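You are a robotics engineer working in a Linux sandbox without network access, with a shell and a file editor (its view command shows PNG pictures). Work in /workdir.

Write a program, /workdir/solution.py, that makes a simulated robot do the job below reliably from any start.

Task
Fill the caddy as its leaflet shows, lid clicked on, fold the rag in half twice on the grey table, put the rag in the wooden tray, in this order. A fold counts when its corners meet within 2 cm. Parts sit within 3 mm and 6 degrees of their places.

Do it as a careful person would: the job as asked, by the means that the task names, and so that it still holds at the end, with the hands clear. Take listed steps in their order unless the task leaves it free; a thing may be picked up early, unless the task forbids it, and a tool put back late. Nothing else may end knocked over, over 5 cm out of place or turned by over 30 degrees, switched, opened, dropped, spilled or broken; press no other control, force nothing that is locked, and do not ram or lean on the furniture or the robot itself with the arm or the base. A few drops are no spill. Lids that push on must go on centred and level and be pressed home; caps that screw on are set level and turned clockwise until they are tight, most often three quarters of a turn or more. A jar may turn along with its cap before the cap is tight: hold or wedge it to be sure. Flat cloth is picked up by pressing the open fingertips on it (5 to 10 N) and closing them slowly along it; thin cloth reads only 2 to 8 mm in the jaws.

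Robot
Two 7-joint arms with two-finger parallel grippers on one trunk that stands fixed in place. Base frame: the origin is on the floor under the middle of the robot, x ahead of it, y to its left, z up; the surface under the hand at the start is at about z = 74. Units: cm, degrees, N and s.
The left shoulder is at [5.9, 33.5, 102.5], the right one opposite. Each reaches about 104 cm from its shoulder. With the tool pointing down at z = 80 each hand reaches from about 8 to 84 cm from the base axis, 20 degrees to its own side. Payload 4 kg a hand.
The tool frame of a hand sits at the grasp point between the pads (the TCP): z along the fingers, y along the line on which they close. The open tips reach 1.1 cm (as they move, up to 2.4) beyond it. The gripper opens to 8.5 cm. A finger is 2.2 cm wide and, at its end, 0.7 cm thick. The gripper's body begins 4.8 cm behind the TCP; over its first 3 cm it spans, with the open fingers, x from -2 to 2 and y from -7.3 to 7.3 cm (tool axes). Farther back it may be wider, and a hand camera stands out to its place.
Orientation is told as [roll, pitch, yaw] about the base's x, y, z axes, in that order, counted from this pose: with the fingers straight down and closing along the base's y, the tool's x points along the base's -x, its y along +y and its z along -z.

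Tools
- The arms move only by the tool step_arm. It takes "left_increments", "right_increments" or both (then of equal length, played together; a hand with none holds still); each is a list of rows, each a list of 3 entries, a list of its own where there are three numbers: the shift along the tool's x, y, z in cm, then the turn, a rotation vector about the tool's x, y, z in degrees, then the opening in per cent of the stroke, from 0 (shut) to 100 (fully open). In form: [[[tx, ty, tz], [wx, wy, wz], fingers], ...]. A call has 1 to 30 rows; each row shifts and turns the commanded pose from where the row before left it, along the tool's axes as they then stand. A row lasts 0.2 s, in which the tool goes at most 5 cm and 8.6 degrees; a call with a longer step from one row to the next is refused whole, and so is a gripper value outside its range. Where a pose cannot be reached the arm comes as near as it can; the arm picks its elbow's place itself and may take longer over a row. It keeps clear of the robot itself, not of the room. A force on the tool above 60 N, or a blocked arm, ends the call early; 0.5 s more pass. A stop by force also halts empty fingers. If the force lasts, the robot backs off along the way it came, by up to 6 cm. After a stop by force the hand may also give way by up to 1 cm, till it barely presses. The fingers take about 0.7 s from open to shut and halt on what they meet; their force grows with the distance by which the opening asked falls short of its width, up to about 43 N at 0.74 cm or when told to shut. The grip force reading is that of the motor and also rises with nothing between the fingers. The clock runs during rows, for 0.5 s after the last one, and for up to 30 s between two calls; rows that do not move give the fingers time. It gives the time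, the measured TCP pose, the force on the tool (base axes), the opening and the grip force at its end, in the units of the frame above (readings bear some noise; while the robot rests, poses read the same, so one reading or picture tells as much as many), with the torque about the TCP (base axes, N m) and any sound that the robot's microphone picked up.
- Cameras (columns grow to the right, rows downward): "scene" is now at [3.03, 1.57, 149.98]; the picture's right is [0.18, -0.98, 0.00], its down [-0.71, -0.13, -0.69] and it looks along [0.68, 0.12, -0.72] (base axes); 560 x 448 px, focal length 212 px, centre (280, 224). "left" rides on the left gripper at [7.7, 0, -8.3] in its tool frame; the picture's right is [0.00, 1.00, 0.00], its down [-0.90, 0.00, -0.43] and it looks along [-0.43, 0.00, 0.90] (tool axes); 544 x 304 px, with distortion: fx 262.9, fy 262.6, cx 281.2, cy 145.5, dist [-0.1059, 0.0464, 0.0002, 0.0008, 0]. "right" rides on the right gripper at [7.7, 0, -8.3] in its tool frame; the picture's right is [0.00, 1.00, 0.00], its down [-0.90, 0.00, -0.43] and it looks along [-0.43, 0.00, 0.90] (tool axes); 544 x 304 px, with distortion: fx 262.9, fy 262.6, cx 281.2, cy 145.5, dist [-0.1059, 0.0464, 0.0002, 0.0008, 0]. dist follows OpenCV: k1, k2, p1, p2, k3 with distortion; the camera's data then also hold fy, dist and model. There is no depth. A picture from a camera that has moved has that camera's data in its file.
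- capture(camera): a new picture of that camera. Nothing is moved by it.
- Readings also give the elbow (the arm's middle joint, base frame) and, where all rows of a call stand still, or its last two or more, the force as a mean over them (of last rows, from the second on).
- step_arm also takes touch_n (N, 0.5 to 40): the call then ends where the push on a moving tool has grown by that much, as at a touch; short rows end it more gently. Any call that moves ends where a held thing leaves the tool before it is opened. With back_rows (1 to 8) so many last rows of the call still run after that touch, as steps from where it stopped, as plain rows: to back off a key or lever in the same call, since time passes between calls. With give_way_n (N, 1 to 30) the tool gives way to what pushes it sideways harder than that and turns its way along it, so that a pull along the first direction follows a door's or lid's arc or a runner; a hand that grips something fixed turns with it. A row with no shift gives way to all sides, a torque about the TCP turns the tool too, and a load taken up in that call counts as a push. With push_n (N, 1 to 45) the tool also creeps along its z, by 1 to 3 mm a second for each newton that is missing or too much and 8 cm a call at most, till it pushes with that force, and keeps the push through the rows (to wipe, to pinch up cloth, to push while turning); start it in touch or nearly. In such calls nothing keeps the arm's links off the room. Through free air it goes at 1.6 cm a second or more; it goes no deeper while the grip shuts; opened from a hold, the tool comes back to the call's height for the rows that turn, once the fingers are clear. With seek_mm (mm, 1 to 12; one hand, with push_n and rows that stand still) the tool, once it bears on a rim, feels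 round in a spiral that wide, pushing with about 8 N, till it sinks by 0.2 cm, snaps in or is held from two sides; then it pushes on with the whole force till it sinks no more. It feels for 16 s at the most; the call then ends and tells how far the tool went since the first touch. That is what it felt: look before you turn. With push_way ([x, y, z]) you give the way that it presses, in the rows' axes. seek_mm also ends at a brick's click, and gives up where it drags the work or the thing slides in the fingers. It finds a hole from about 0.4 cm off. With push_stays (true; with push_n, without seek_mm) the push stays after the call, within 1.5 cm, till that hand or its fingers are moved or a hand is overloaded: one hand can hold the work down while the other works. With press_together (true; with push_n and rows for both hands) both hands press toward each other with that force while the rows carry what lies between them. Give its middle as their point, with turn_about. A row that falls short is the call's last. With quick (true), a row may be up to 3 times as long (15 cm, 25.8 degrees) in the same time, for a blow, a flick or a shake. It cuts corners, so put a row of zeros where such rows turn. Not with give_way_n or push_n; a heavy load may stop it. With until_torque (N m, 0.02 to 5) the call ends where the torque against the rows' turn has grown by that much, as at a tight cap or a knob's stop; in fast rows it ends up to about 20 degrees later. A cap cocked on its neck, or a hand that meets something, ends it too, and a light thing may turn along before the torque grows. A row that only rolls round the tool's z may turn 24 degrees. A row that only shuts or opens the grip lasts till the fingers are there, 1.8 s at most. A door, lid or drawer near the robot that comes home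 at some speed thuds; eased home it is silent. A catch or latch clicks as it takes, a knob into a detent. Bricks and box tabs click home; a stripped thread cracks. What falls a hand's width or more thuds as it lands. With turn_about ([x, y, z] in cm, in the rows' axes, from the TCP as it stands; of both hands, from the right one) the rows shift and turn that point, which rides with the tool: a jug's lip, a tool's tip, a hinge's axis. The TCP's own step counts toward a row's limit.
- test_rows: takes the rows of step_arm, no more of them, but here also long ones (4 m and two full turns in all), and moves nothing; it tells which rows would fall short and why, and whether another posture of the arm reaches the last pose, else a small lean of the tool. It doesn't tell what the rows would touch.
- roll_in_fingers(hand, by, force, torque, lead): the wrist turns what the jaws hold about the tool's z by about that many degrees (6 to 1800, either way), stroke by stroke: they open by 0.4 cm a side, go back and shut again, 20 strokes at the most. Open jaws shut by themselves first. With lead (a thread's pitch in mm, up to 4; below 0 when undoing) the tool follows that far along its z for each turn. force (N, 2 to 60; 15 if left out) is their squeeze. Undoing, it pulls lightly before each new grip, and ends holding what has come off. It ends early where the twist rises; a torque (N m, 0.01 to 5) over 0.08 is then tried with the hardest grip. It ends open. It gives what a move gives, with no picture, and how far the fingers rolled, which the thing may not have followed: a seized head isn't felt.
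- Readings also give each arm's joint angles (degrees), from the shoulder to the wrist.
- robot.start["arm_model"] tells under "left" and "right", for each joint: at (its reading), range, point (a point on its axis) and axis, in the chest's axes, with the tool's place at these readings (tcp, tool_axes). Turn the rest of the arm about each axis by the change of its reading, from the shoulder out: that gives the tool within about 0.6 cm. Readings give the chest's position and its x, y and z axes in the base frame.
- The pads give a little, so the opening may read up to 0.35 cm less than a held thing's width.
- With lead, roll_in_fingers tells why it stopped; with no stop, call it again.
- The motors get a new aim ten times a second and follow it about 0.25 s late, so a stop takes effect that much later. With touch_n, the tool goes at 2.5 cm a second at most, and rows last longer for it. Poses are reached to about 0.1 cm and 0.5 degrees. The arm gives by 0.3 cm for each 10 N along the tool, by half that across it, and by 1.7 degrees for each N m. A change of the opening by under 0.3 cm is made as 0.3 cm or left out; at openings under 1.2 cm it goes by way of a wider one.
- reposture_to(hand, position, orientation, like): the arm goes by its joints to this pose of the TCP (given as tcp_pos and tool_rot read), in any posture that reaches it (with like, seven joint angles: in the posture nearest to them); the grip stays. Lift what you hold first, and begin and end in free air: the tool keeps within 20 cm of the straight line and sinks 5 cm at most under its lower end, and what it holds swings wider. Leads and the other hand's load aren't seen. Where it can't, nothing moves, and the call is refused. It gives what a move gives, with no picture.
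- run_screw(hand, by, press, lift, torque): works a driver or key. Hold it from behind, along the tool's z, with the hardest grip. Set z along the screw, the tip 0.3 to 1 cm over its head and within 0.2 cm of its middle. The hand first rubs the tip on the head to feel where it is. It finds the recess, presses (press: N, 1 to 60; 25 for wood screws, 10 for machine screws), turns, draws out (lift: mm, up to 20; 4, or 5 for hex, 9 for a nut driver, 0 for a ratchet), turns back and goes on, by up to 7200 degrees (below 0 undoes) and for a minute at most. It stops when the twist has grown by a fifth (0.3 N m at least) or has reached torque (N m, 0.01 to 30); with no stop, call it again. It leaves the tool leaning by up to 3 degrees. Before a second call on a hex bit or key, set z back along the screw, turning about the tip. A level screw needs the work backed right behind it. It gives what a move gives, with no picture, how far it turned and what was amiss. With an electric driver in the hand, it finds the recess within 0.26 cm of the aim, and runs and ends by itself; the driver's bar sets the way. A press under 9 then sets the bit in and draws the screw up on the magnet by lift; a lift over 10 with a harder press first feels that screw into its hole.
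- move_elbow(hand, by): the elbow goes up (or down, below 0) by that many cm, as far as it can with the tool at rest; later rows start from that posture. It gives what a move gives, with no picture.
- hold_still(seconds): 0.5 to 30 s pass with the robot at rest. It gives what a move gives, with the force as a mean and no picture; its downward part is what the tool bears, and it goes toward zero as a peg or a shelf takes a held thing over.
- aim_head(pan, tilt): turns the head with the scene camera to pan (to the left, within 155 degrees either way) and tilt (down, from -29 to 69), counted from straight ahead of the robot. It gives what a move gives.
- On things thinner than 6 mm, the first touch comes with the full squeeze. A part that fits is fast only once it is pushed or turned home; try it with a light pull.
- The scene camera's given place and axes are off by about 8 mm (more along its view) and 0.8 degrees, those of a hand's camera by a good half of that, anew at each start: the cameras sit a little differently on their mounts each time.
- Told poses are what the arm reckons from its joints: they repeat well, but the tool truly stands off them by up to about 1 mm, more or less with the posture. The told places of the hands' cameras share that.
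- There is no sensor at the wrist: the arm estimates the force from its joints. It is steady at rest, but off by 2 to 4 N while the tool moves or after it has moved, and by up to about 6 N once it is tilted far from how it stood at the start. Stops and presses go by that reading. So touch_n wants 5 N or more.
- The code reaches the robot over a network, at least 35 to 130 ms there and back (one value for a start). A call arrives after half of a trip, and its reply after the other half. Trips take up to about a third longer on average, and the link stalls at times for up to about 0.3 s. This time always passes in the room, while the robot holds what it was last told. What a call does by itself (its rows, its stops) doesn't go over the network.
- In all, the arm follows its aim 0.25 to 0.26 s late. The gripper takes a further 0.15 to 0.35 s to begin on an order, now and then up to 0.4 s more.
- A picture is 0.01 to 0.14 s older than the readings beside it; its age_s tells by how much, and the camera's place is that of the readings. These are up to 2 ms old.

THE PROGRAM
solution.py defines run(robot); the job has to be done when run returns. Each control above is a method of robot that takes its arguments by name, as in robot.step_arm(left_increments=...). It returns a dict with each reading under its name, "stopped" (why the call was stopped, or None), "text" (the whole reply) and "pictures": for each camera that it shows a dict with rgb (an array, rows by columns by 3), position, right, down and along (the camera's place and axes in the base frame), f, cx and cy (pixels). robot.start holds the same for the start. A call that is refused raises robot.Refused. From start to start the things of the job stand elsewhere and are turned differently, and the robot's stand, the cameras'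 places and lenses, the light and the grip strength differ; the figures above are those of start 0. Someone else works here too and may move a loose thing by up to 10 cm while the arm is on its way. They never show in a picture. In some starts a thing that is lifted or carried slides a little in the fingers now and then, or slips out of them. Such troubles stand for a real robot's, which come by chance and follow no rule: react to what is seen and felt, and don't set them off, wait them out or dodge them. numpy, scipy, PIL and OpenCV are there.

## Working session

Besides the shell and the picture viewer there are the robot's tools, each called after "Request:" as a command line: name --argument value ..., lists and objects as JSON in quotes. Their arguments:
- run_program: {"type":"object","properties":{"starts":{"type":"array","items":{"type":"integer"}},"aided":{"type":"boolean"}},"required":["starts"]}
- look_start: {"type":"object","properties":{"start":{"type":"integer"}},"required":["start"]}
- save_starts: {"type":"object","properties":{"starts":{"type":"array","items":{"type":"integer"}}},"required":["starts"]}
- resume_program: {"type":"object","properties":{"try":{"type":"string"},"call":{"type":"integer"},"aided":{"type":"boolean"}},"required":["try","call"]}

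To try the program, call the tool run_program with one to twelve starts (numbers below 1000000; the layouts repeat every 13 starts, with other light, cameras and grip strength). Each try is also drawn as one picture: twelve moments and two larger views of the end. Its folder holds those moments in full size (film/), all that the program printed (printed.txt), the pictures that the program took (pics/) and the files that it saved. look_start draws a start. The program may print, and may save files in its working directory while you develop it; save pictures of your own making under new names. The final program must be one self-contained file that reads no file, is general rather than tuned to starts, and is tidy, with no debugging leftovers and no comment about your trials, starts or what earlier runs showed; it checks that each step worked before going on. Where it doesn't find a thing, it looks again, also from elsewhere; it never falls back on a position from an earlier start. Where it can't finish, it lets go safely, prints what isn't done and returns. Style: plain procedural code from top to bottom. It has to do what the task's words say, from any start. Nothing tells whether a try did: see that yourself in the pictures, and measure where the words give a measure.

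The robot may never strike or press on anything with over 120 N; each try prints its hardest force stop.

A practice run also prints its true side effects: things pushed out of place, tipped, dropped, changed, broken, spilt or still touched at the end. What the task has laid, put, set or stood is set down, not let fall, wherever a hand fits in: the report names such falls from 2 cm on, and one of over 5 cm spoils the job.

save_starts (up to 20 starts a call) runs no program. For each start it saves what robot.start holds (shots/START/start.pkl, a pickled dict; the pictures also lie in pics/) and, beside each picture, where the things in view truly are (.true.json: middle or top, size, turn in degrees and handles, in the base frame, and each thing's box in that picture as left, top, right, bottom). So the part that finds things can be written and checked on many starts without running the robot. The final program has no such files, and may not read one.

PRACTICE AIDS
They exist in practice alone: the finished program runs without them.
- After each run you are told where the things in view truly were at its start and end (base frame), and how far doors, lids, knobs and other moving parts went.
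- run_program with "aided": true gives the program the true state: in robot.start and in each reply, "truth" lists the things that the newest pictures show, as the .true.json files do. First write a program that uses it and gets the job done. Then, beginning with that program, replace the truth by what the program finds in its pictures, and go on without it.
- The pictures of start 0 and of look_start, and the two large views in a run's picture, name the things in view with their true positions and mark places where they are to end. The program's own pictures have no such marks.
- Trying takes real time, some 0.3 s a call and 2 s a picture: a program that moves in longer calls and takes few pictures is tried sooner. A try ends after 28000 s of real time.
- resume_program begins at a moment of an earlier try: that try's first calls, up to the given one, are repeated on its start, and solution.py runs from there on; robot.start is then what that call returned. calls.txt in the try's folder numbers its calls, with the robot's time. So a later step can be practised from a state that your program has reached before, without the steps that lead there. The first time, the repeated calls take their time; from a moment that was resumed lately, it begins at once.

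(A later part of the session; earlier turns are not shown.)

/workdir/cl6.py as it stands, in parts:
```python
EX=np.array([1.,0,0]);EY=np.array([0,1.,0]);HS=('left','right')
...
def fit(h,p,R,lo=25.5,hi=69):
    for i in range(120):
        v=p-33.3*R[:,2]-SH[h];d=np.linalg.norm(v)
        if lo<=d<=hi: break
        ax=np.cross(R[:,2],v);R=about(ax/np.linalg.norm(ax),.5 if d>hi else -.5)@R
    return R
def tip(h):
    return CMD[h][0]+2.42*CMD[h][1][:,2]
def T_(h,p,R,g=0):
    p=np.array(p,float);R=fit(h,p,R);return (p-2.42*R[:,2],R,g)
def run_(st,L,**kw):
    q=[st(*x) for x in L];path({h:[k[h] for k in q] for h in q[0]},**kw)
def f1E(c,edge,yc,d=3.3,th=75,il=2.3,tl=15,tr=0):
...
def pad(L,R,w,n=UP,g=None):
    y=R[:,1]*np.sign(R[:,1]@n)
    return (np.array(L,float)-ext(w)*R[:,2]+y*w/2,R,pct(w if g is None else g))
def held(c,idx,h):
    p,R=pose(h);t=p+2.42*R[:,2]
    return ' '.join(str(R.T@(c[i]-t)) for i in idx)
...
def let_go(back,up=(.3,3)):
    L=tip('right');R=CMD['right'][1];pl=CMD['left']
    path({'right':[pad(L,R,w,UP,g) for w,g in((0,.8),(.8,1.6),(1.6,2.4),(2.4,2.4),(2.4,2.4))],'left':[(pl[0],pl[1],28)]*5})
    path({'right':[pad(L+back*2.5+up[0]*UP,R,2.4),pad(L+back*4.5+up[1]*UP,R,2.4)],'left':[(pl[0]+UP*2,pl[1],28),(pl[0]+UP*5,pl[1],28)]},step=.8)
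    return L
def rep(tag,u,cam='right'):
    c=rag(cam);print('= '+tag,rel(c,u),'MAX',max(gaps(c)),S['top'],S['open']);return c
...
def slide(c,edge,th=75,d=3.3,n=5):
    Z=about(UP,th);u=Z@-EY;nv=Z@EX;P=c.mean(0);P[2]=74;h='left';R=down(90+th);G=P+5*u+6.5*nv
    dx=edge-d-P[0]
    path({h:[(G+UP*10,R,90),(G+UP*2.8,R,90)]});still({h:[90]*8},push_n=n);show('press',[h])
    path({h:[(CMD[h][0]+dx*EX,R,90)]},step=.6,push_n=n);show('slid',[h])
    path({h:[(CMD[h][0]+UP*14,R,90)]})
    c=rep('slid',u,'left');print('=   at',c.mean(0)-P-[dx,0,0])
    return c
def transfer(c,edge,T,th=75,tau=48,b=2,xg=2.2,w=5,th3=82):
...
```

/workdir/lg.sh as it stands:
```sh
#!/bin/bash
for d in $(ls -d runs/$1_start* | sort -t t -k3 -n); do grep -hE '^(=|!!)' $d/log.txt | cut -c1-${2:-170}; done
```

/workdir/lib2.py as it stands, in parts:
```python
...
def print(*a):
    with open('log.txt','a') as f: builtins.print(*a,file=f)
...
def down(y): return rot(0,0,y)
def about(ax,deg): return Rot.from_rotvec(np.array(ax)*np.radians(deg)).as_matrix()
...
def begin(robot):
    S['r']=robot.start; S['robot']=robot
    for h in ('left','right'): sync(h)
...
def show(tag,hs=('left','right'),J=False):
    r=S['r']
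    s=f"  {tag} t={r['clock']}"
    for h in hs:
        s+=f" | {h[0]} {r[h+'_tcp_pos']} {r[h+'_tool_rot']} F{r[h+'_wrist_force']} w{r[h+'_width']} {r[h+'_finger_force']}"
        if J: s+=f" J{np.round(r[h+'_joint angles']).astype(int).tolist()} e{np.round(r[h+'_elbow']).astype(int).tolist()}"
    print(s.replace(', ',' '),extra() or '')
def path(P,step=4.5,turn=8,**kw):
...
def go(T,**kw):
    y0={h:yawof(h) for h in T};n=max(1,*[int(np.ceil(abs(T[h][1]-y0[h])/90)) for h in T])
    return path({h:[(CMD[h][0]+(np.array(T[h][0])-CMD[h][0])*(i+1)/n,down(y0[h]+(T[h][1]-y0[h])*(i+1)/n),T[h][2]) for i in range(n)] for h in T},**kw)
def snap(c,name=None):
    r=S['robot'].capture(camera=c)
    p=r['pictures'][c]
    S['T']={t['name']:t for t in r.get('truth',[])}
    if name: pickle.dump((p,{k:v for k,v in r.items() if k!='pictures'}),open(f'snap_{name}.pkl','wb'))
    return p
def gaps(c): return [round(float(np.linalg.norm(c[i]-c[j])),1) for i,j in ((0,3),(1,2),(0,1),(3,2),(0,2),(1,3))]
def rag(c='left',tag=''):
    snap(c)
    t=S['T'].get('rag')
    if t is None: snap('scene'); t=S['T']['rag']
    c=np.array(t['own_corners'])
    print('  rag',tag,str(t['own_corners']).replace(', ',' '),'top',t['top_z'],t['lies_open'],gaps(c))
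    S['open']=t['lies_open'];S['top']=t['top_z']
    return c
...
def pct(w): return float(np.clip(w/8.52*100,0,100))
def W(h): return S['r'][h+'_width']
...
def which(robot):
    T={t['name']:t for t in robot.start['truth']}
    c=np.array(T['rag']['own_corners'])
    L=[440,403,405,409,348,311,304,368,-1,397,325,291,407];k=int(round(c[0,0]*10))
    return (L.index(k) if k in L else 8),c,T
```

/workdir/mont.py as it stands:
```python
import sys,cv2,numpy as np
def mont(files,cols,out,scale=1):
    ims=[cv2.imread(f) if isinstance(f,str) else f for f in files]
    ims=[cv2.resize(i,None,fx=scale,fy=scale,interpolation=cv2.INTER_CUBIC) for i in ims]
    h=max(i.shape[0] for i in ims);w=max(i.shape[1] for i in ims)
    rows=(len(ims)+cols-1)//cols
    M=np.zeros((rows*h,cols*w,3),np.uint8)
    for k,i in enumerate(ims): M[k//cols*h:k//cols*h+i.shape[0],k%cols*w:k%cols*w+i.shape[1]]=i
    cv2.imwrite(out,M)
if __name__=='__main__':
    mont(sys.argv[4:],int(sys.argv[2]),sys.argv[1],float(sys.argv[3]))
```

View /workdir/v/a.png

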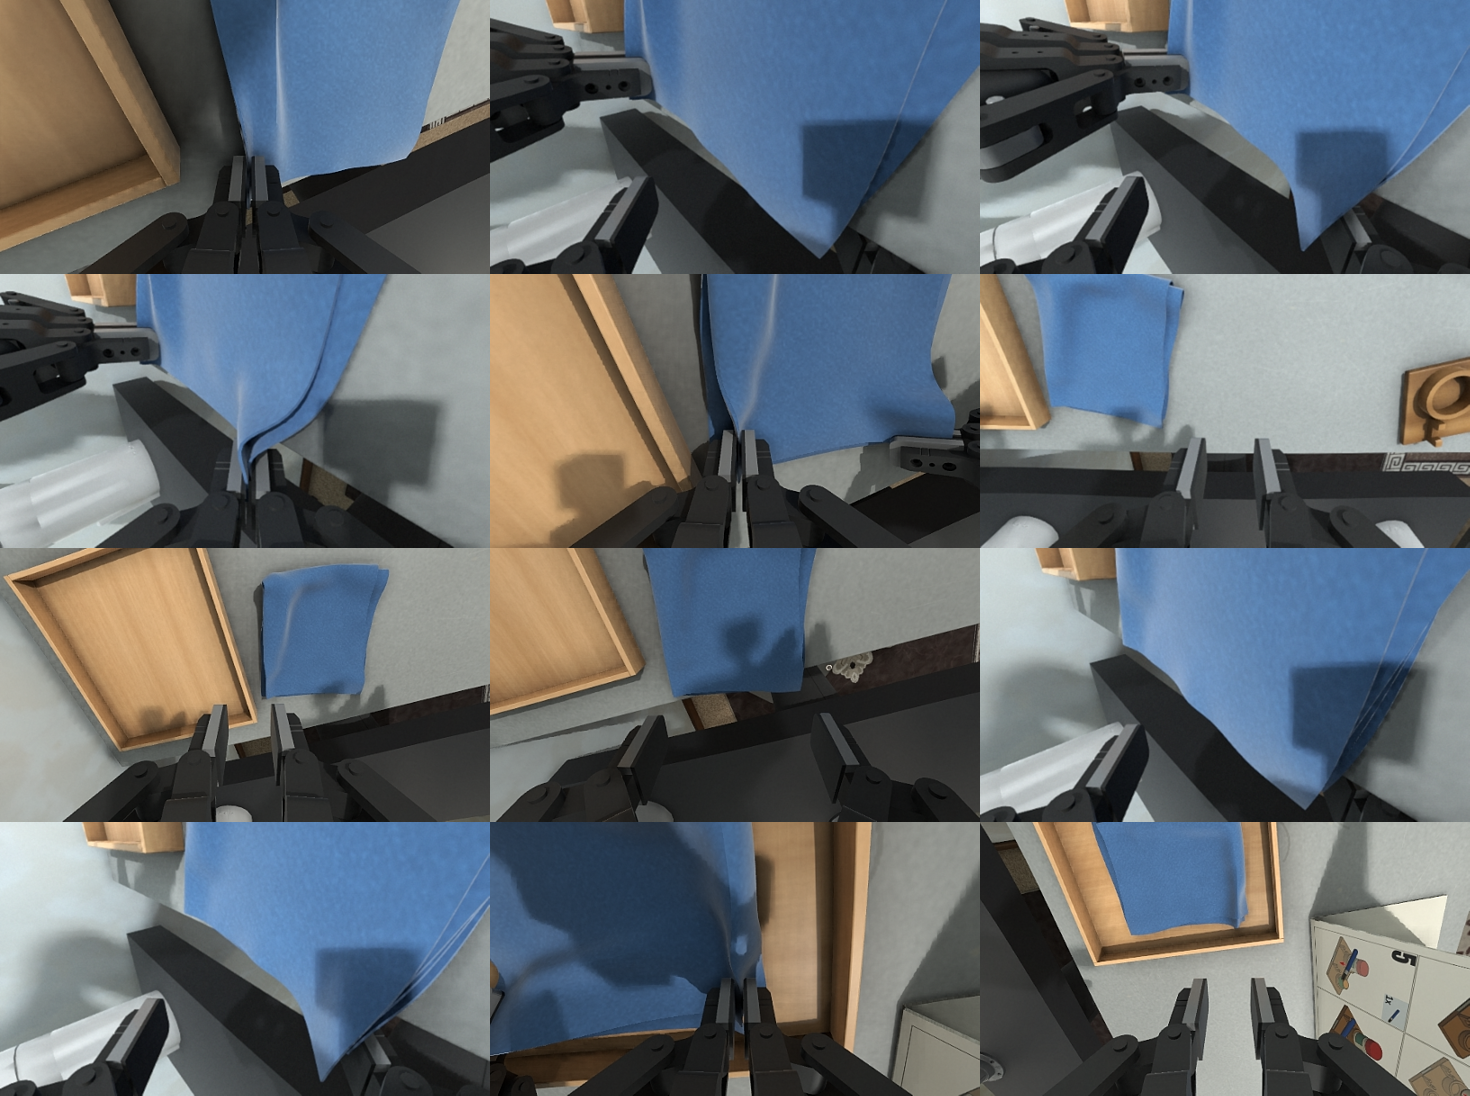

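View /workdir/v/b.png

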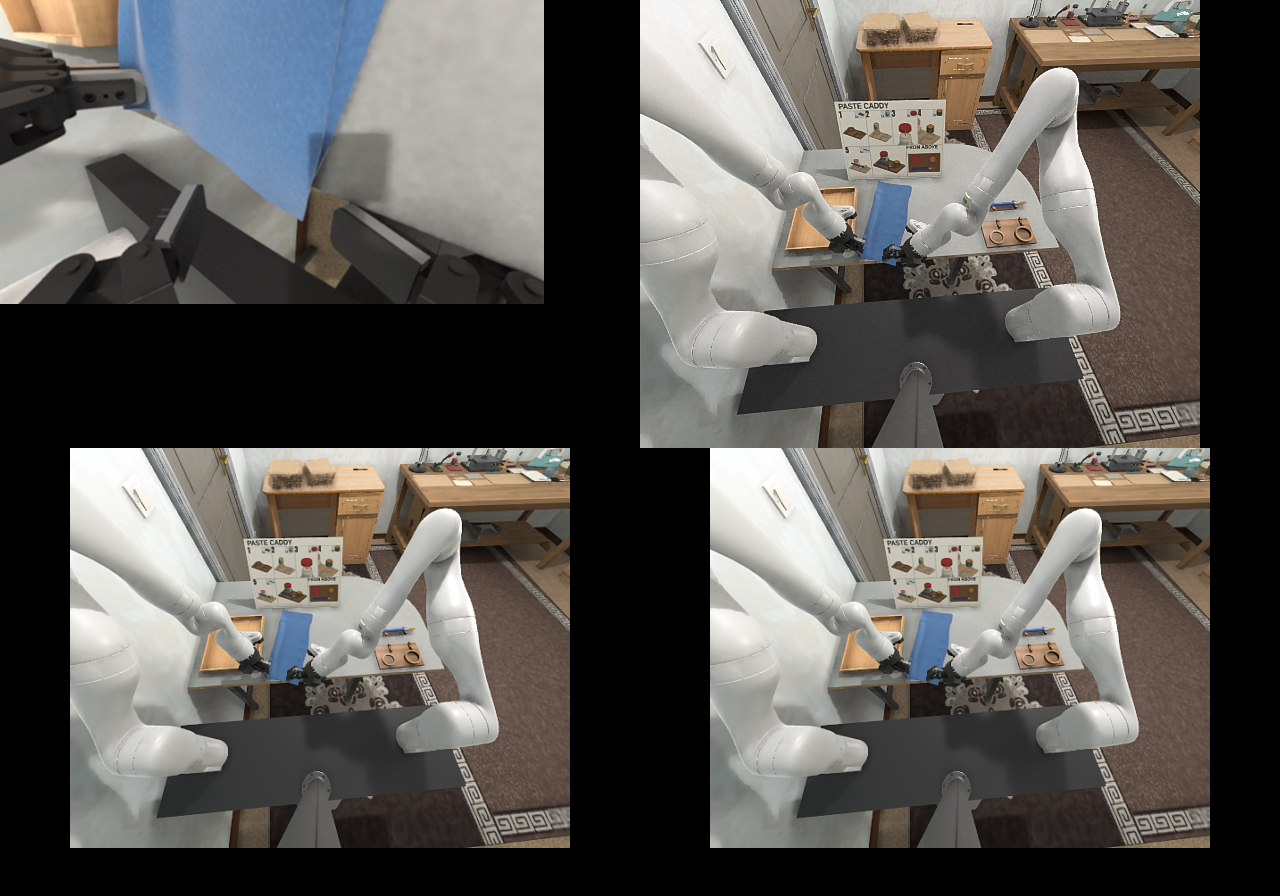

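```bash
cd /workdir && ls runs/025_start0/pics | grep png | tr '\n' ' '; P=runs/025_start0/pics; Q=runs/025_start1/pics; python3 mont.py v/a.png 3 0.9 $P/027_right.png $P/030_right.png $P/031_left.png $P/034_right.png $P/040_right.png $P/041_left.png $Q/027_right.png $Q/030_right.png $Q/031_left.png $Q/034_right.png $Q/040_right.png $Q/041_left.png; grep -E "^  (up|combed|laid|shut)" runs/025_start0/log.txt | cut -c1-300
```

```text
000_left.png 000_right.png 000_scene.png 014_left.png 019_right.png 022_right.png 024_right.png 027_right.png 029_right.png 030_left.png 031_scene.png 034_right.png 035_left.png 040_right.png 041_left.png 047_left.png 053_right.png 056_right.png 058_right.png 064_left.png 066_right.png 067_scene.png 071_right.png 072_left.png 077_left.png 078_right.png   shut t=23.5 | l [58.99 26.28 76.52] [-0.3 0.0 88.6] F[1.4 -1.1 6.5] w0.24 18.1 | r [59.18 -4.54 76.65] [0.4 0.2 -91.6] F[2.4 -0.9 6.0] w0.2 42.8 
  laid t=32.2 | l [43.57 17.53 77.25] [15.0 0.3 164.9] F[2.4 -0.7 1.8] w0.24 17.7 J[14 39 4 115 -35 32 35] e[32 27 135] | r [72.86 9.53 77.36] [15.5 -13.7 -16.7] F[0.7 -1.4 3.9] w0.2 43.1 J[27 70 -18 42 22 49 124] e[42 -16 117] 
  shut t=51.8 | r [39.0 5.16 75.9] [-48.5 0.3 -179.5] F[1.1 2.8 8.8] w0.2 43.0 
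  up t=55.1 | l [42.42 18.39 111.1] [12.0 10.2 165.1] F[-0.6 -2.0 -0.1] w0.24 17.3 J[24 3 14 94 -14 74 8] e[8 32 144] | r [38.37 6.49 110.81] [-30.0 0.0 179.8] F[2.1 3.0 -0.5] w0.2 42.7 J[24 14 -16 88 -22 61 -32] e[15 -30 143] 
  combed t=59.2 | l [66.49 11.93 90.93] [12.2 -0.3 165.0] F[0.4 -1.3 0.8] w0.24 17.5 J[18 53 14 50 -23 80 10] e[38 23 128] | r [62.14 0.13 90.74] [-30.1 -0.1 179.8] F[1.5 2.3 1.1] w0.2 42.3 J[11 48 -13 69 -22 56 -8] e[36 -28 131] 
  laid t=64.5 | l [48.27 19.02 77.45] [11.9 5.2 164.8] F[-1.7 -2.3 -0.6] w0.24 17.5 J[14 39 6 112 -34 30 36] e[32 27 135] | r [43.81 6.75 76.83] [-44.7 0.4 -180.0] F[0.4 2.1 2.2] w0.2 42.6 J[-6 65 -49 111 -36 0 22] e[44 -38 121] 
  shut t=93.2 | r [38.84 6.93 75.89] [-48.1 0.5 -179.5] F[1.1 3.0 6.2] w0.36 15.6 
  shut t=101.1 | l [53.84 5.41 76.92] [-0.7 -10.2 -105.2] F[-10.1 4.1 7.5] w0.76 24.3 [ WARN:0@0.041] global loadsave.cpp:275 findDecoder imread_('runs/025_start0/pics/030_right.png'): can't open/read file: check file path/integrity
[ WARN:0@0.041] global loadsave.cpp:275 findDecoder imread_('runs/025_start0/pics/031_left.png'): can't open/read file: check file path/integrity
[ WARN:0@0.089] global loadsave.cpp:275 findDecoder imread_('runs/025_start1/pics/027_right.png'): can't open/read file: check file path/integrity
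[ WARN:0@0.129] global loadsave.cpp:275 findDecoder imread_('runs/025_start1/pics/040_right.png'): can't open/read file: check file path/integrity
[ WARN:0@0.129] global loadsave.cpp:275 findDecoder imread_('runs/025_start1/pics/041_left.png'): can't open/read file: check file path/integrity
Traceback (most recent call last):
  File "/workdir/mont.py", line 11, in <module>
    mont(sys.argv[4:],int(sys.argv[2]),sys.argv[1],float(sys.argv[3]))
    ~~~~^^^^^^^^^^^^^^^^^^^^^^^^^^^^^^^^^^^^^^^^^^^^^^^^^^^^^^^^^^^^^^
  File "/workdir/mont.py", line 4, in mont
    ims=[cv2.resize(i,None,fx=scale,fy=scale,interpolation=cv2.INTER_CUBIC) for i in ims]
         ~~~~~~~~~~^^^^^^^^^^^^^^^^^^^^^^^^^^^^^^^^^^^^^^^^^^^^^^^^^^^^^^^^
cv2.error: OpenCV(4.12.0) /io/opencv/modules/imgproc/src/resize.cpp:4208: error: (-215:Assertion failed) !ssize.empty() in function 'resize'
```

View /workdir/v/a.png

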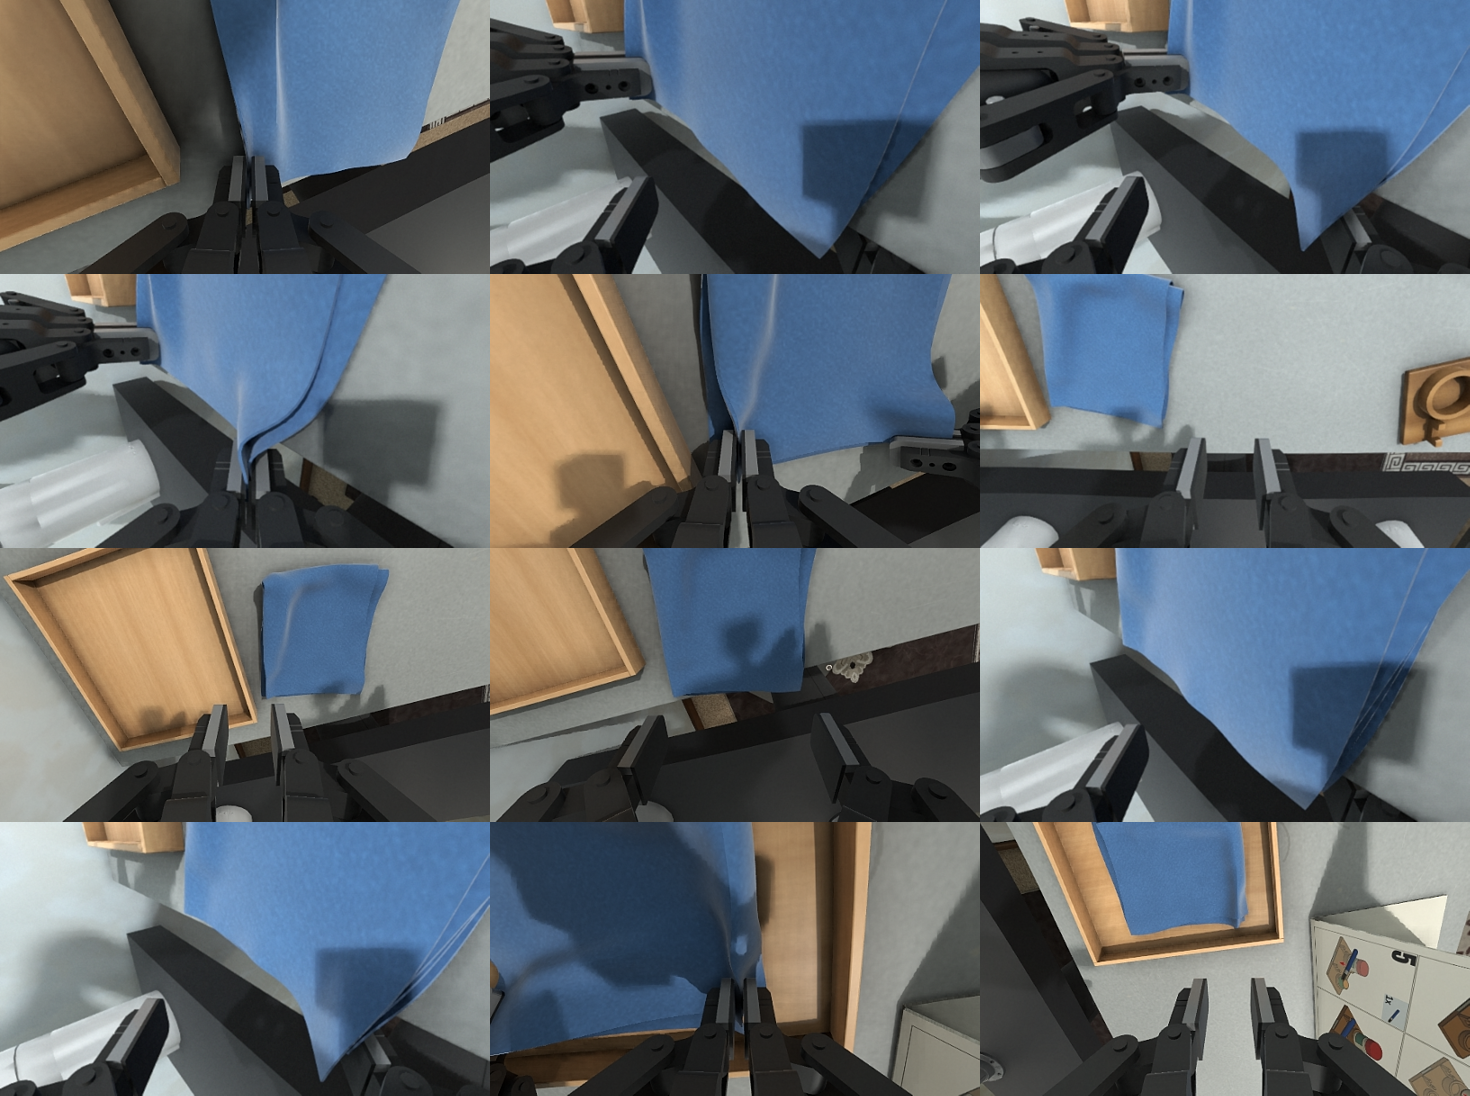

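```bash
cd /workdir && cat > pm.py <<'E'
import sys,glob
from mont import mont
# pm.py out cols scale run:start:i,j,k ...
fs=[]
for a in sys.argv[4:]:
    r,s,idx=a.split(':');L=sorted(glob.glob(f'runs/{r}_start{s}/pics/*.png'))[3:]
    fs+=[L[int(i)] for i in idx.split(',')]
mont(fs,int(sys.argv[2]),'v/'+sys.argv[1]+'.png',float(sys.argv[3]))
E
python3 pm.py a 3 0.8 025:0:5,6,7,8,10,11 025:1:5,6,7,8,10,11
```

```text
(no output)
```

View /workdir/v/a.png

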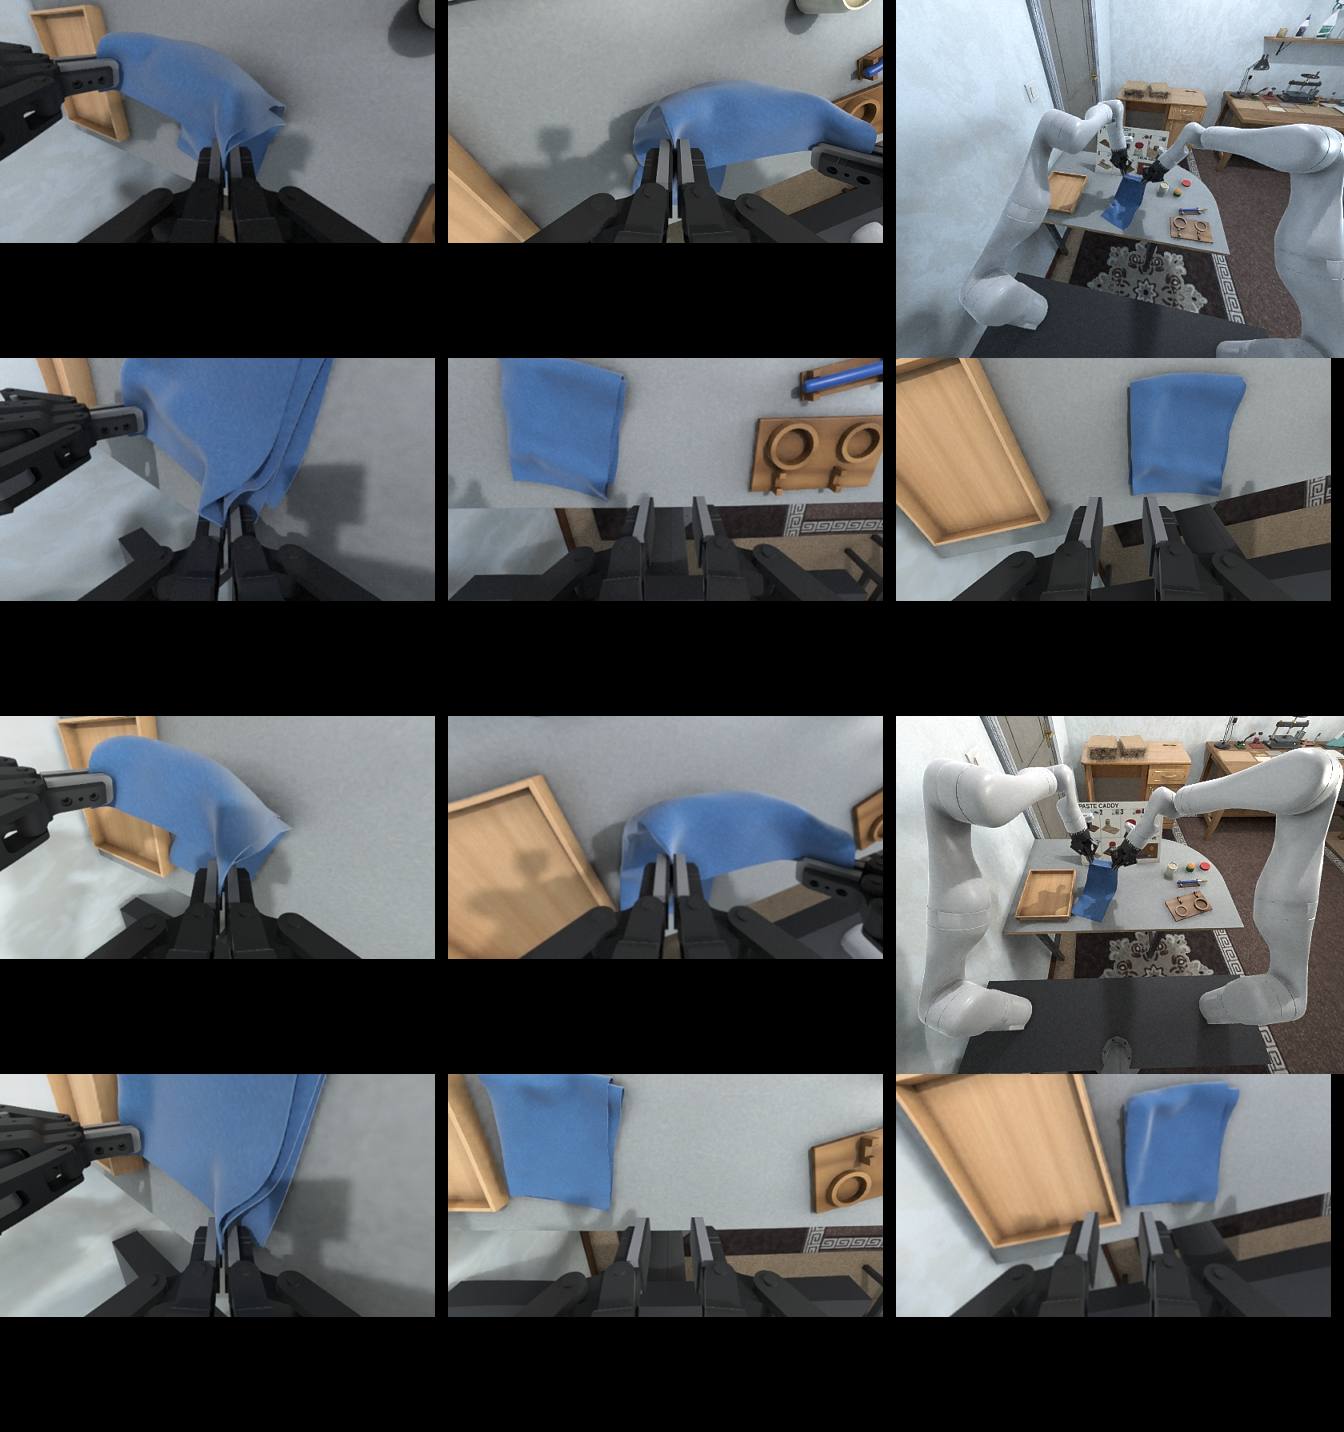

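```bash
cd /workdir && cat > cl7.py <<'E'
def scoop(x,y,tau=45,w=8,low=-3.0,top=0.):
    h='right';Rf=lambda t:about(EX,t)@down(180)
    R=fit(h,np.array([x,y,74.]),Rf(tau),24.5)
    go({h:([x+10,y-10,96],180,pct(w))})
    path({h:[pad((x-.5,y-5,86),Rf(20),w),pad((x-.5,y-4.5,79),Rf(28),w)]})
    path({h:[pad((x-.3,y-4.5,76),Rf(32),w),pad((x-.2,y-4,74+low),Rf(36),w)]},step=1.5);show('down',[h],J=True)
    path({h:[pad((x,y-.5,74+low),R,w),pad((x,y-.5,73),R,w),pad((x,y,74+top),R,w)]},step=1);show('scooped',[h],J=True);snap(h)
    ws=[8,7,6,5,4,3,2.3,1.6,1,.5,0,0,0]
    path({h:[pad((x,y,74+top),R,ws[i],UP,ws[min(i+1,12)]) for i in range(13)]});show('shut',[h])
    return W(h)
def f2G(c,edge,ye,tau=45,b=2,xg=2.8,th=75,th2=88,hc=15,reach=22.5,off=.6):
    P=(c[0]+c[3])/2;P[2]=74
    w=scoop(edge-xg,P[1]+b,tau);c=rag('right');o=f'= grip {w} {held(c,(0,3),"right")}'
    TR=tip('right');TR[2]=74;D=tip('left')-TR;D[2]=0
    Z=about(UP,th2);u=Z@-EY;nv=Z@EX;O=np.array([edge,ye,74.]);B=np.array([u,nv,UP])
    def st(s,z,ta,lean,n=0,t=th2):
        p=O+s*u+n*nv+z*UP
        return {'right':T_('right',p,about(EX,ta)@down(180)),'left':T_('left',p+about(UP,t-th)@D,about(UP,t)@about(EX,-lean)@about(EY,12)@down(90))}
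    s0,n0,_=B@(TR-O)
    run_(st,[(s0,3,tau,0,n0,th),(s0+1,14,40,5,n0,th),(-3,30,30,10,2),(-6,36,30,10,2)],step=3);show('up',J=True)
    c=rag('right');f=lambda c,i:' '.join(str(B@(c[k]-O)) for k in i)
    print(o,'up',[W(h) for h in HS],held(c,(0,3),'right'),'tail',f(c,(1,2)))
    run_(st,[(-6,22,30,10,2),(0,hc+3,30,5,2),(10,hc,30,0,2),(reach,hc,30,0,2)],step=2.5);show('combed',J=True)
    c=rag('right');snap('scene');print('= combed',f(c,(1,2)))
    E=B@((c[1]+c[2])/2-O);bu,bn,_=B@(TR-P)
    run_(st,[(E[0]+s,z,ta,le,2) for s,z,ta,le in [(15,13.3,33,0),(11,10,37,2),(7,5.5,42,4),(4,2.4,45,5),(2.8,1.5,45,5),(off+bu,1.2,45,5)]],step=1.2);show('laid',J=True)
    c=rag('right');print('= laid',f(c,(0,1,2,3)),'b %.1f %.1f'%(bu,bn))
    L=let_go(-EY)
    path({'right':[T_('right',L-EY*12+16*UP+8*EX,down(180),28)],'left':[(CMD['left'][0]+UP*14+8*EX,down(90+th2),28)]})
    c=rep('FOLD',u);print('=  ',f(c,(0,1,2,3)));snap('left')
    return c
E
cat > main.py <<'E'
def run(robot):
    import os
    begin(robot);k=int(os.getcwd().split('start')[-1])
    s,c,T=which(robot)
    edge=T['grey table']['top'][0]-29;ty=T['grey table']['top'][1]
    print('== start',k)
    try:
        yc=min(5,ty+8)
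        c=f1E(c,edge,yc,d=4.2);c=f2G(c,edge,yc-.5)
        if max(gaps(c))<3.5: c=slide(c,edge,th=88,d=4.5);c=transfer(c,edge,T,th=88,tau=45,xg=2.8,th3=88)
    except Abort: snap('right');snap('scene')
E
cat lib2.py cloth.py cl2.py cl6.py cl7.py main.py > solution.py && python3 mock.py 1 4 0 6
```

```text
mock ok 1 57.0
mock ok 4 56.8
mock ok 0 56.8
mock ok 6 57.0
```

Request:
run_program --starts '[6,4,1,0,10,3]' --aided true

```text
start 6: the program ran to its end; ended at 72 s after 30 calls; force stops 0; side effects: none; picture: runs/026_start6/film.png
truly, at the start (base frame, cm): paste caddy middle [34.9, -36.4, 75.4], turned -76.0 degrees; paste jar middle [56.5, -43.9, 77.0], turned 159.0 degrees; sponge damper middle [48.9, -49.3, 75.7], turned 84.0 degrees; round brush middle [51.8, -30.7, 75.9], turned -109.0 degrees; jar lid middle [70.3, -31.9, 74.7], turned -17.0 degrees; rag middle [46.5, -6.0, 74.1], its own corners [[30.4, 12.3, 74.1], [31.6, -23.9, 74.1], [61.6, -23.8, 74.1], [60.4, 12.5, 74.3]], 100% lying open; grey table top [55.3, -4.0, 74.0], turned -90.0 degrees; wooden tray top [44.3, 31.5, 74.5], turned -90.0 degrees; brush rest middle [52.1, -29.2, 74.9], turned -109.0 degrees; leaflet middle [72.6, 1.4, 87.3], turned -87.0 degrees
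truly, at the end (base frame, cm): paste caddy middle [34.9, -36.4, 75.4], turned -76.0 degrees; paste jar middle [56.5, -43.9, 77.0], turned 159.0 degrees; sponge damper middle [48.9, -49.3, 75.7], turned 84.0 degrees; round brush middle [51.8, -30.7, 75.9], turned -109.0 degrees; jar lid middle [70.3, -31.9, 74.7], turned -17.0 degrees; rag middle [38.7, 9.9, 74.4], its own corners [[30.3, 1.9, 74.1], [28.6, 4.8, 74.1], [27.9, 5.5, 74.2], [30.6, 2.9, 74.1]], 30% lying open; wooden tray top [44.3, 31.5, 74.5], turned -90.0 degrees; wooden tray middle [44.3, 31.5, 75.5], turned -90.0 degrees; brush rest middle [52.1, -29.2, 74.9], turned -109.0 degrees; leaflet middle [72.6, 1.4, 87.3], turned -87.0 degrees

start 4: the program ran to its end; ended at 82 s after 30 calls; force stops 0; side effects: none; picture: runs/026_start4/film.png
truly, at the start (base frame, cm): paste caddy middle [37.7, -38.2, 75.4], turned 91.0 degrees; paste jar middle [52.9, -26.2, 77.0], turned 166.0 degrees; sponge damper middle [58.3, -37.6, 75.7], turned -145.0 degrees; round brush middle [50.0, -41.5, 75.9], turned -89.0 degrees; jar lid middle [68.3, -46.8, 74.7], turned -25.0 degrees; rag middle [51.4, -1.0, 74.1], its own corners [[34.8, 16.9, 74.1], [37.0, -19.3, 74.1], [67.1, -18.3, 74.1], [64.8, 17.8, 74.3]], 100% lying open; grey table top [60.3, -4.0, 74.0], turned -90.0 degrees; wooden tray top [49.3, 31.5, 74.5], turned -90.0 degrees; brush rest middle [49.8, -40.0, 74.9], turned -89.0 degrees
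truly, at the end (base frame, cm): paste caddy middle [37.7, -38.2, 75.4], turned 91.0 degrees; paste jar middle [52.9, -26.2, 77.0], turned 166.0 degrees; sponge damper middle [58.3, -37.6, 75.7], turned -145.0 degrees; round brush middle [50.0, -41.5, 75.9], turned -89.0 degrees; jar lid middle [68.3, -46.8, 74.7], turned -25.0 degrees; rag middle [44.0, 10.0, 74.5], its own corners [[35.8, 2.0, 74.1], [34.1, 4.5, 74.1], [33.3, 5.0, 74.2], [36.2, 2.7, 74.1]], 30% lying open; grey table top [60.3, -4.0, 74.0], turned -90.0 degrees; wooden tray top [49.3, 31.5, 74.5], turned -90.0 degrees; wooden tray middle [49.3, 31.5, 75.5], turned -90.0 degrees; leaflet middle [78.1, 3.1, 87.3], turned -92.0 degrees; brush rest middle [49.8, -40.0, 74.9], turned -89.0 degrees

start 1: the program ran to its end; ended at 132 s after 58 calls; force stops 0; side effects: none; picture: runs/026_start1/film.png
truly, at the start (base frame, cm): paste caddy middle [46.6, -33.9, 75.4], turned 108.0 degrees; paste jar middle [66.6, -29.0, 77.0], turned 3.0 degrees; sponge damper middle [69.1, -39.9, 75.7], turned -18.0 degrees; round brush middle [59.5, -38.5, 75.9], turned -86.0 degrees; jar lid middle [70.6, -48.4, 74.7], turned 173.0 degrees; rag middle [56.9, -2.7, 74.1], its own corners [[40.3, 15.1, 74.1], [42.6, -21.0, 74.1], [72.6, -19.9, 74.1], [70.3, 16.2, 74.3]], 100% lying open; grey table top [65.3, -4.0, 74.0], turned -90.0 degrees; wooden tray top [54.3, 31.5, 74.5], turned -90.0 degrees; brush rest middle [59.2, -37.1, 74.9], turned -86.0 degrees; wooden tray middle [54.3, 31.5, 75.5], turned -90.0 degrees; leaflet middle [83.3, -3.4, 87.3], turned -89.0 degrees
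truly, at the end (base frame, cm): paste caddy middle [46.6, -33.9, 75.4], turned 108.0 degrees; paste jar middle [66.6, -29.0, 77.0], turned 3.0 degrees; sponge damper middle [69.1, -39.9, 75.7], turned -18.0 degrees; round brush middle [59.5, -38.5, 75.9], turned -86.0 degrees; jar lid middle [70.6, -48.4, 74.7], turned 173.0 degrees; rag middle [55.1, 31.4, 74.9], its own corners [[47.9, 23.0, 74.6], [45.7, 25.1, 74.6], [45.5, 25.5, 74.9], [48.2, 23.6, 74.6]], 29% lying open; grey table top [65.3, -4.0, 74.0], turned -90.0 degrees; wooden tray top [54.3, 31.5, 74.5], turned -90.0 degrees; wooden tray middle [54.3, 31.5, 75.5], turned -90.0 degrees; light switch rocker middle [81.0, 47.4, 119.3], turned to 7.0 degrees (shut -7.0, open 7.0); leaflet middle [83.3, -3.4, 87.3], turned -89.0 degrees
truly, parts that move: light switch rocker turns from -7 (shut) to 7 (open) degrees: 7 at the start, 7 to 7 on the way, 7 at the end

start 0: the program ran to its end; ended at 125 s after 59 calls; force stops 0; side effects: none; picture: runs/026_start0/film.png
truly, at the start (base frame, cm): paste caddy middle [49.2, -24.7, 75.4], turned -88.0 degrees; paste jar middle [71.3, -11.2, 77.0], turned 64.0 degrees; sponge damper middle [70.8, -19.3, 75.7], turned -79.0 degrees; round brush middle [60.2, -26.9, 75.9], turned -76.0 degrees; jar lid middle [80.4, -25.3, 74.7], turned -108.0 degrees; rag middle [59.5, 10.2, 74.1], its own corners [[44.0, 29.0, 74.1], [44.1, -7.2, 74.1], [74.1, -8.0, 74.1], [74.0, 28.2, 74.3]], 100% lying open; grey table top [70.3, 11.0, 74.0], turned -90.0 degrees; wooden tray top [59.3, 46.5, 74.5], turned -90.0 degrees; brush rest middle [59.7, -25.4, 74.9], turned -76.0 degrees
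truly, at the end (base frame, cm): paste caddy middle [49.2, -24.7, 75.4], turned -88.0 degrees; paste jar middle [71.3, -11.2, 77.0], turned 64.0 degrees; sponge damper middle [70.8, -19.3, 75.7], turned -79.0 degrees; round brush middle [60.2, -26.9, 75.9], turned -76.0 degrees; jar lid middle [80.4, -25.3, 74.7], turned -108.0 degrees; rag middle [59.3, 45.7, 75.0], its own corners [[51.0, 37.9, 74.6], [50.0, 40.3, 74.6], [49.4, 41.1, 74.8], [51.6, 38.0, 74.6]], 29% lying open; grey table top [70.3, 11.0, 74.0], turned -90.0 degrees; wooden tray top [59.3, 46.4, 74.5], turned -90.0 degrees; wooden tray middle [59.3, 46.4, 75.5], turned -90.0 degrees; light switch rocker middle [86.0, 62.3, 119.3], turned to 7.0 degrees (shut -7.0, open 7.0); leaflet middle [88.9, 11.3, 87.3], turned -91.0 degrees
truly, parts that move: light switch rocker turns from -7 (shut) to 7 (open) degrees: 7 at the start, 7 to 7 on the way, 7 at the end

start 10: the program ran to its end; ended at 67 s after 30 calls; force stops 0; side effects: none; picture: runs/026_start10/film.png
truly, at the start (base frame, cm): paste caddy middle [40.3, -34.6, 75.4], turned -56.0 degrees; paste jar middle [64.2, -27.8, 77.0], turned -100.0 degrees; sponge damper middle [69.5, -37.4, 75.7], turned -107.0 degrees; round brush middle [54.0, -28.5, 75.9], turned -90.0 degrees; jar lid middle [59.9, -37.3, 74.7], turned -167.0 degrees; rag middle [48.5, 6.7, 74.1], its own corners [[32.5, 25.1, 74.1], [33.6, -11.1, 74.1], [63.6, -11.1, 74.1], [62.5, 25.1, 74.3]], 100% lying open; grey table top [60.3, 6.0, 74.0], turned -90.0 degrees; wooden tray top [49.3, 41.5, 74.5], turned -90.0 degrees; leaflet middle [77.8, 0.9, 87.3], turned -91.0 degrees; brush rest middle [53.8, -27.0, 74.9], turned -90.0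 degrees
truly, at the end (base frame, cm): paste caddy middle [40.3, -34.6, 75.4], turned -56.0 degrees; paste jar middle [64.2, -27.8, 77.0], turned -100.0 degrees; sponge damper middle [69.5, -37.4, 75.7], turned -107.0 degrees; round brush middle [54.0, -28.5, 75.9], turned -90.0 degrees; jar lid middle [59.9, -37.3, 74.7], turned -167.0 degrees; rag middle [43.6, 11.4, 74.4], its own corners [[35.4, 2.8, 74.2], [33.6, 6.5, 74.1], [32.8, 7.3, 74.3], [35.9, 3.5, 74.1]], 30% lying open; grey table top [60.3, 6.0, 74.0], turned -90.0 degrees; wooden tray top [49.3, 41.5, 74.5], turned -90.0 degrees; brush rest middle [53.8, -27.0, 74.9], turned -90.0 degrees; wooden tray middle [49.3, 41.5, 75.5], turned -90.0 degrees; leaflet middle [77.8, 0.9, 87.3], turned -91.0 degrees

start 3: the program ran to its end; ended at 79 s after 30 calls; force stops 0; side effects: none; picture: runs/026_start3/film.png
truly, at the start (base frame, cm): paste caddy middle [45.9, -30.1, 75.4], turned -63.0 degrees; paste jar middle [67.7, -31.6, 77.0], turned 69.0 degrees; sponge damper middle [80.6, -36.9, 75.7], turned -163.0 degrees; round brush middle [60.0, -30.7, 75.9], turned -80.0 degrees; jar lid middle [69.1, -44.3, 74.7], turned 120.0 degrees; rag middle [56.0, 3.4, 74.1], its own corners [[40.9, 22.5, 74.1], [40.2, -13.7, 74.1], [70.2, -15.1, 74.1], [70.9, 21.1, 74.3]], 100% lying open; grey table top [65.3, 1.0, 74.0], turned -90.0 degrees; wooden tray top [54.3, 36.5, 74.5], turned -90.0 degrees; brush rest middle [59.6, -29.3, 74.9], turned -80.0 degrees; wooden tray middle [54.3, 36.5, 75.5], turned -90.0 degrees; leaflet middle [83.9, 7.4, 87.3], turned -91.0 degrees
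truly, at the end (base frame, cm): paste caddy middle [45.9, -30.1, 75.4], turned -63.0 degrees; paste jar middle [67.7, -31.6, 77.0], turned 69.0 degrees; sponge damper middle [80.6, -36.9, 75.7], turned -163.0 degrees; round brush middle [60.0, -30.7, 75.9], turned -80.0 degrees; jar lid middle [69.1, -44.3, 74.7], turned 120.0 degrees; rag middle [49.1, 11.6, 74.5], its own corners [[40.2, 3.4, 74.2], [40.0, 6.3, 74.1], [39.2, 7.0, 74.3], [40.7, 3.8, 74.1]], 29% lying open; grey table top [65.3, 1.0, 74.0], turned -90.0 degrees; wooden tray top [54.3, 36.5, 74.5], turned -90.0 degrees; wooden tray middle [54.3, 36.5, 75.5], turned -90.0 degrees; brush rest middle [59.6, -29.3, 74.9], turned -80.0 degrees; leaflet middle [83.9, 7.4, 87.3], turned -91.0 degrees
```

```bash
cd /workdir && ./lg.sh 026 260
```

```text
== start 0
= fold1E [0.24, 0.24] [-0.3  0.5 -0.1] [-0.4  0.7  0.2] 76.2 corner [-4.  -0.3 -1.1] [-3.4 -0.1 -1. ]
= grip 0.24 [-0.8 -0.  -3.3] [-0.   0.  -2.9] up [0.24, 0.24] [-0.7 -0.  -3.2] [ 0.1  0.  -2.9] tail [-2.2  0.5  5.7] [-2.5  1.4  4.7]
= combed [4.7 1.1 0.1] [3.5 2.  0.2]
= laid [ 4.6 -0.2  3.4] [4.5 1.1 0.1] [3.3 2.1 0.2] [ 5.4 -0.   3.1] b 0.7 2.5
= FOLD (+0.2 -1.4 -0.0) (-0.0 +0.8 -0.0) (-1.0 +1.7 +0.1) (+0.9 -1.1 -0.0) MAX 3.4 76.7 0.28
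=   [ 4.5 -1.2  0.1] [4.4 1.  0.1] [3.3 1.9 0.2] [ 5.2 -0.9  0.1]
= slid (+0.1 -1.4 +0.2) (+0.0 +0.7 -0.1) (-0.9 +1.7 -0.5) (+0.8 -1.0 +0.3) MAX 3.3 76.6 0.27
=   at [ 0.8 -0.  -1.2]
= grip 0.43 [-0.8  0.  -4.5] [-1.   0.1 -1.6] [-2.1 -0.3 -0.6] [-0.   0.2 -3.8] [0.79] up [0.4, 0.4] [-0.4 -0.  -4.3] [-1.   0.2 -1.5] [-2.1 -0.2 -0.5] [ 0.3  0.1 -3.8]
= in (+0.6 -0.9 +1.2) (-0.5 +0.6 -0.8) (-1.5 +1.2 -1.2) (+1.4 -0.9 +0.9) MAX 4.1 78.7 0.25
= TRAY (+0.5 -1.4 -0.1) (-0.5 +1.0 -0.1) (-1.2 +1.7 +0.1) (+1.1 -1.3 -0.1) MAX 3.8 76.9 0.29
== start 1
= fold1E [0.32, 0.24] [-0.4  0.4 -0.1] [-0.3  0.7  0.2] 76.4 corner [-3.9  0.2 -1.3] [-3.4  0.5 -1.2]
= grip 0.29 [-0.6 -0.  -3.2] [-0.   0.1 -2.6] up [0.32, 0.29] [-0.5 -0.  -3.2] [ 0.1  0.  -2.6] tail [-4.9  1.2  5.1] [-6.4  1.7  4.4]
= combed [3.4 1.  0.1] [2.5 1.7 0.3]
= laid [ 3.8 -0.3  3.7] [3.4 1.  0.1] [2.4 1.7 0.3] [4.4 0.2 3.1] b 0.8 2.0
= FOLD (+0.3 -1.4 -0.1) (-0.1 +0.8 -0.1) (-1.0 +1.5 +0.1) (+0.8 -0.9 -0.1) MAX 3.1 76.6 0.28
=   [ 3.9 -1.4  0.1] [3.5 0.8 0.1] [2.5 1.5 0.3] [ 4.3 -0.8  0.1]
= slid (-0.2 -1.4 +0.9) (+0.3 +0.8 -0.8) (-0.4 +1.5 -1.0) (+0.4 -0.8 +0.9) MAX 3.5 76.6 0.27
=   at [ 0.9 -0.1 -1.5]
= grip 0.68 [-0.8  0.1 -4. ] [-0.9  0.3 -0.9] [-2.1 -0.2 -0.7] [-0.1  0.3 -3.5] [0.72] up [0.48, 0.24] [ 1.5  1.3 -3. ] [-0.9  0.  -1.1] [-1.1 -0.  -0.8] [ 1.8  1.1 -2.4]
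= in (+1.0 -1.3 +0.7) (-1.1 +0.9 -0.4) (-1.3 +1.2 -0.6) (+1.4 -0.8 +0.3) MAX 3.6 78.4 0.26
= TRAY (+1.1 -1.3 -0.1) (-1.2 +0.8 -0.1) (-1.4 +1.2 +0.2) (+1.4 -0.7 -0.1) MAX 3.5 76.9 0.29
== start 3
= fold1E [0.29, 0.2] [-0.4  0.4 -0.1] [-0.3  0.7  0.2] 76.2 corner [-4.   0.  -1.4] [-3.5  0.3 -1.3]
= grip 0.23 [-0.7 -0.1 -3.4] [-0.2  0.  -2.7] up [0.33, 0.23] [-0.7 -0.  -3.3] [-0.2  0.1 -2.6] tail [-3.   0.3  5. ] [-3.2  0.8  4.3]
= combed [3.6 2.  0.1] [2.8 2.6 0.3]
= laid [ 4.1 -0.2  3.7] [3.6 2.  0.1] [2.8 2.6 0.3] [4.6 0.3 3.1] b 0.9 2.0
= FOLD (+0.2 -1.7 +0.0) (-0.1 +1.2 -0.1) (-0.9 +1.8 +0.1) (+0.7 -1.3 -0.1) MAX 3.7 76.4 0.29
=   [ 3.9 -1.   0.2] [3.6 1.9 0.1] [2.8 2.6 0.3] [ 4.4 -0.5  0.1]
== start 4
= fold1E [0.25, 0.25] [-0.5  0.4 -0.2] [-0.5  0.9  0.2] 76.3 corner [-3.9  0.1 -1. ] [-3.4  0.5 -0.8]
= grip 0.25 [-0.   0.  -3.7] [ 0.3  0.  -2.7] up [0.22, 0.25] [-0.1 -0.1 -3.7] [ 0.2  0.  -2.7] tail [-1.9  2.   4.8] [-4.4  1.8  4.4]
= combed [4.1 1.1 0.1] [3.2 1.5 0.2]
= laid [ 4.8 -0.5  3.8] [2.8 1.1 0.1] [1.9 1.6 0.3] [5.2 0.1 3.1] b 0.6 2.2
= FOLD (+1.0 -1.5 -0.0) (-0.8 +0.9 -0.0) (-1.6 +1.4 +0.1) (+1.4 -0.8 -0.0) MAX 3.9 76.4 0.3
=   [ 4.5 -1.3  0.1] [2.8 1.1 0.1] [1.9 1.6 0.2] [ 4.9 -0.6  0.1]
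== start 6
= fold1E [0.23, 0.2] [-0.7  0.4 -0.3] [-0.4  0.7  0.2] 76.1 corner [-4.   0.6 -1.6] [-3.4  1.2 -1.3]
= grip 0.23 [-0.5 -0.1 -3.9] [-0.2  0.  -2.5] up [0.23, 0.23] [-0.5 -0.1 -3.8] [-0.2  0.  -2.6] tail [-3.7  1.4  5.1] [-4.8  1.6  4.4]
= combed [3.6 1.2 0.1] [2.7 1.8 0.3]
= laid [ 4.3 -0.6  4.1] [2.3 1.4 0.1] [1.5 2.1 0.3] [4.5 0.2 3.1] b 0.8 2.0
= FOLD (+1.0 -1.8 -0.0) (-0.8 +1.0 -0.0) (-1.5 +1.7 +0.1) (+1.3 -0.8 -0.0) MAX 4.3 76.5 0.3
=   [ 4.1 -1.5  0.1] [2.3 1.4 0.1] [1.5 2.1 0.2] [ 4.3 -0.4  0.1]
== start 10
= fold1E [0.24, 0.19] [-0.6  0.6 -0.1] [-0.5  0.8  0.2] 76.3 corner [-4.1  0.3 -1. ] [-3.4  0.7 -0.9]
= grip 0.35 [-0.7 -0.  -3.3] [-0.1  0.  -2.5] up [0.24, 0.35] [-0.7 -0.1 -3.1] [-0.   0.1 -2.4] tail [-3.7  2.4  4.9] [-4.2  3.3  3.9]
= combed [3.6 2.2 0.1] [2.7 2.9 0.3]
= laid [ 4.  -0.4  3.3] [2.2 2.4 0.1] [1.4 3.2 0.3] [4.6 0.2 2.6] b 0.9 2.0
= FOLD (+1.1 -2.2 +0.0) (-0.9 +1.4 -0.1) (-1.7 +2.2 +0.1) (+1.5 -1.5 -0.1) MAX 5.2 76.5 0.3
=   [ 4.2 -1.6  0.2] [2.2 2.1 0.1] [1.4 2.9 0.3] [ 4.6 -0.8  0.1]
```

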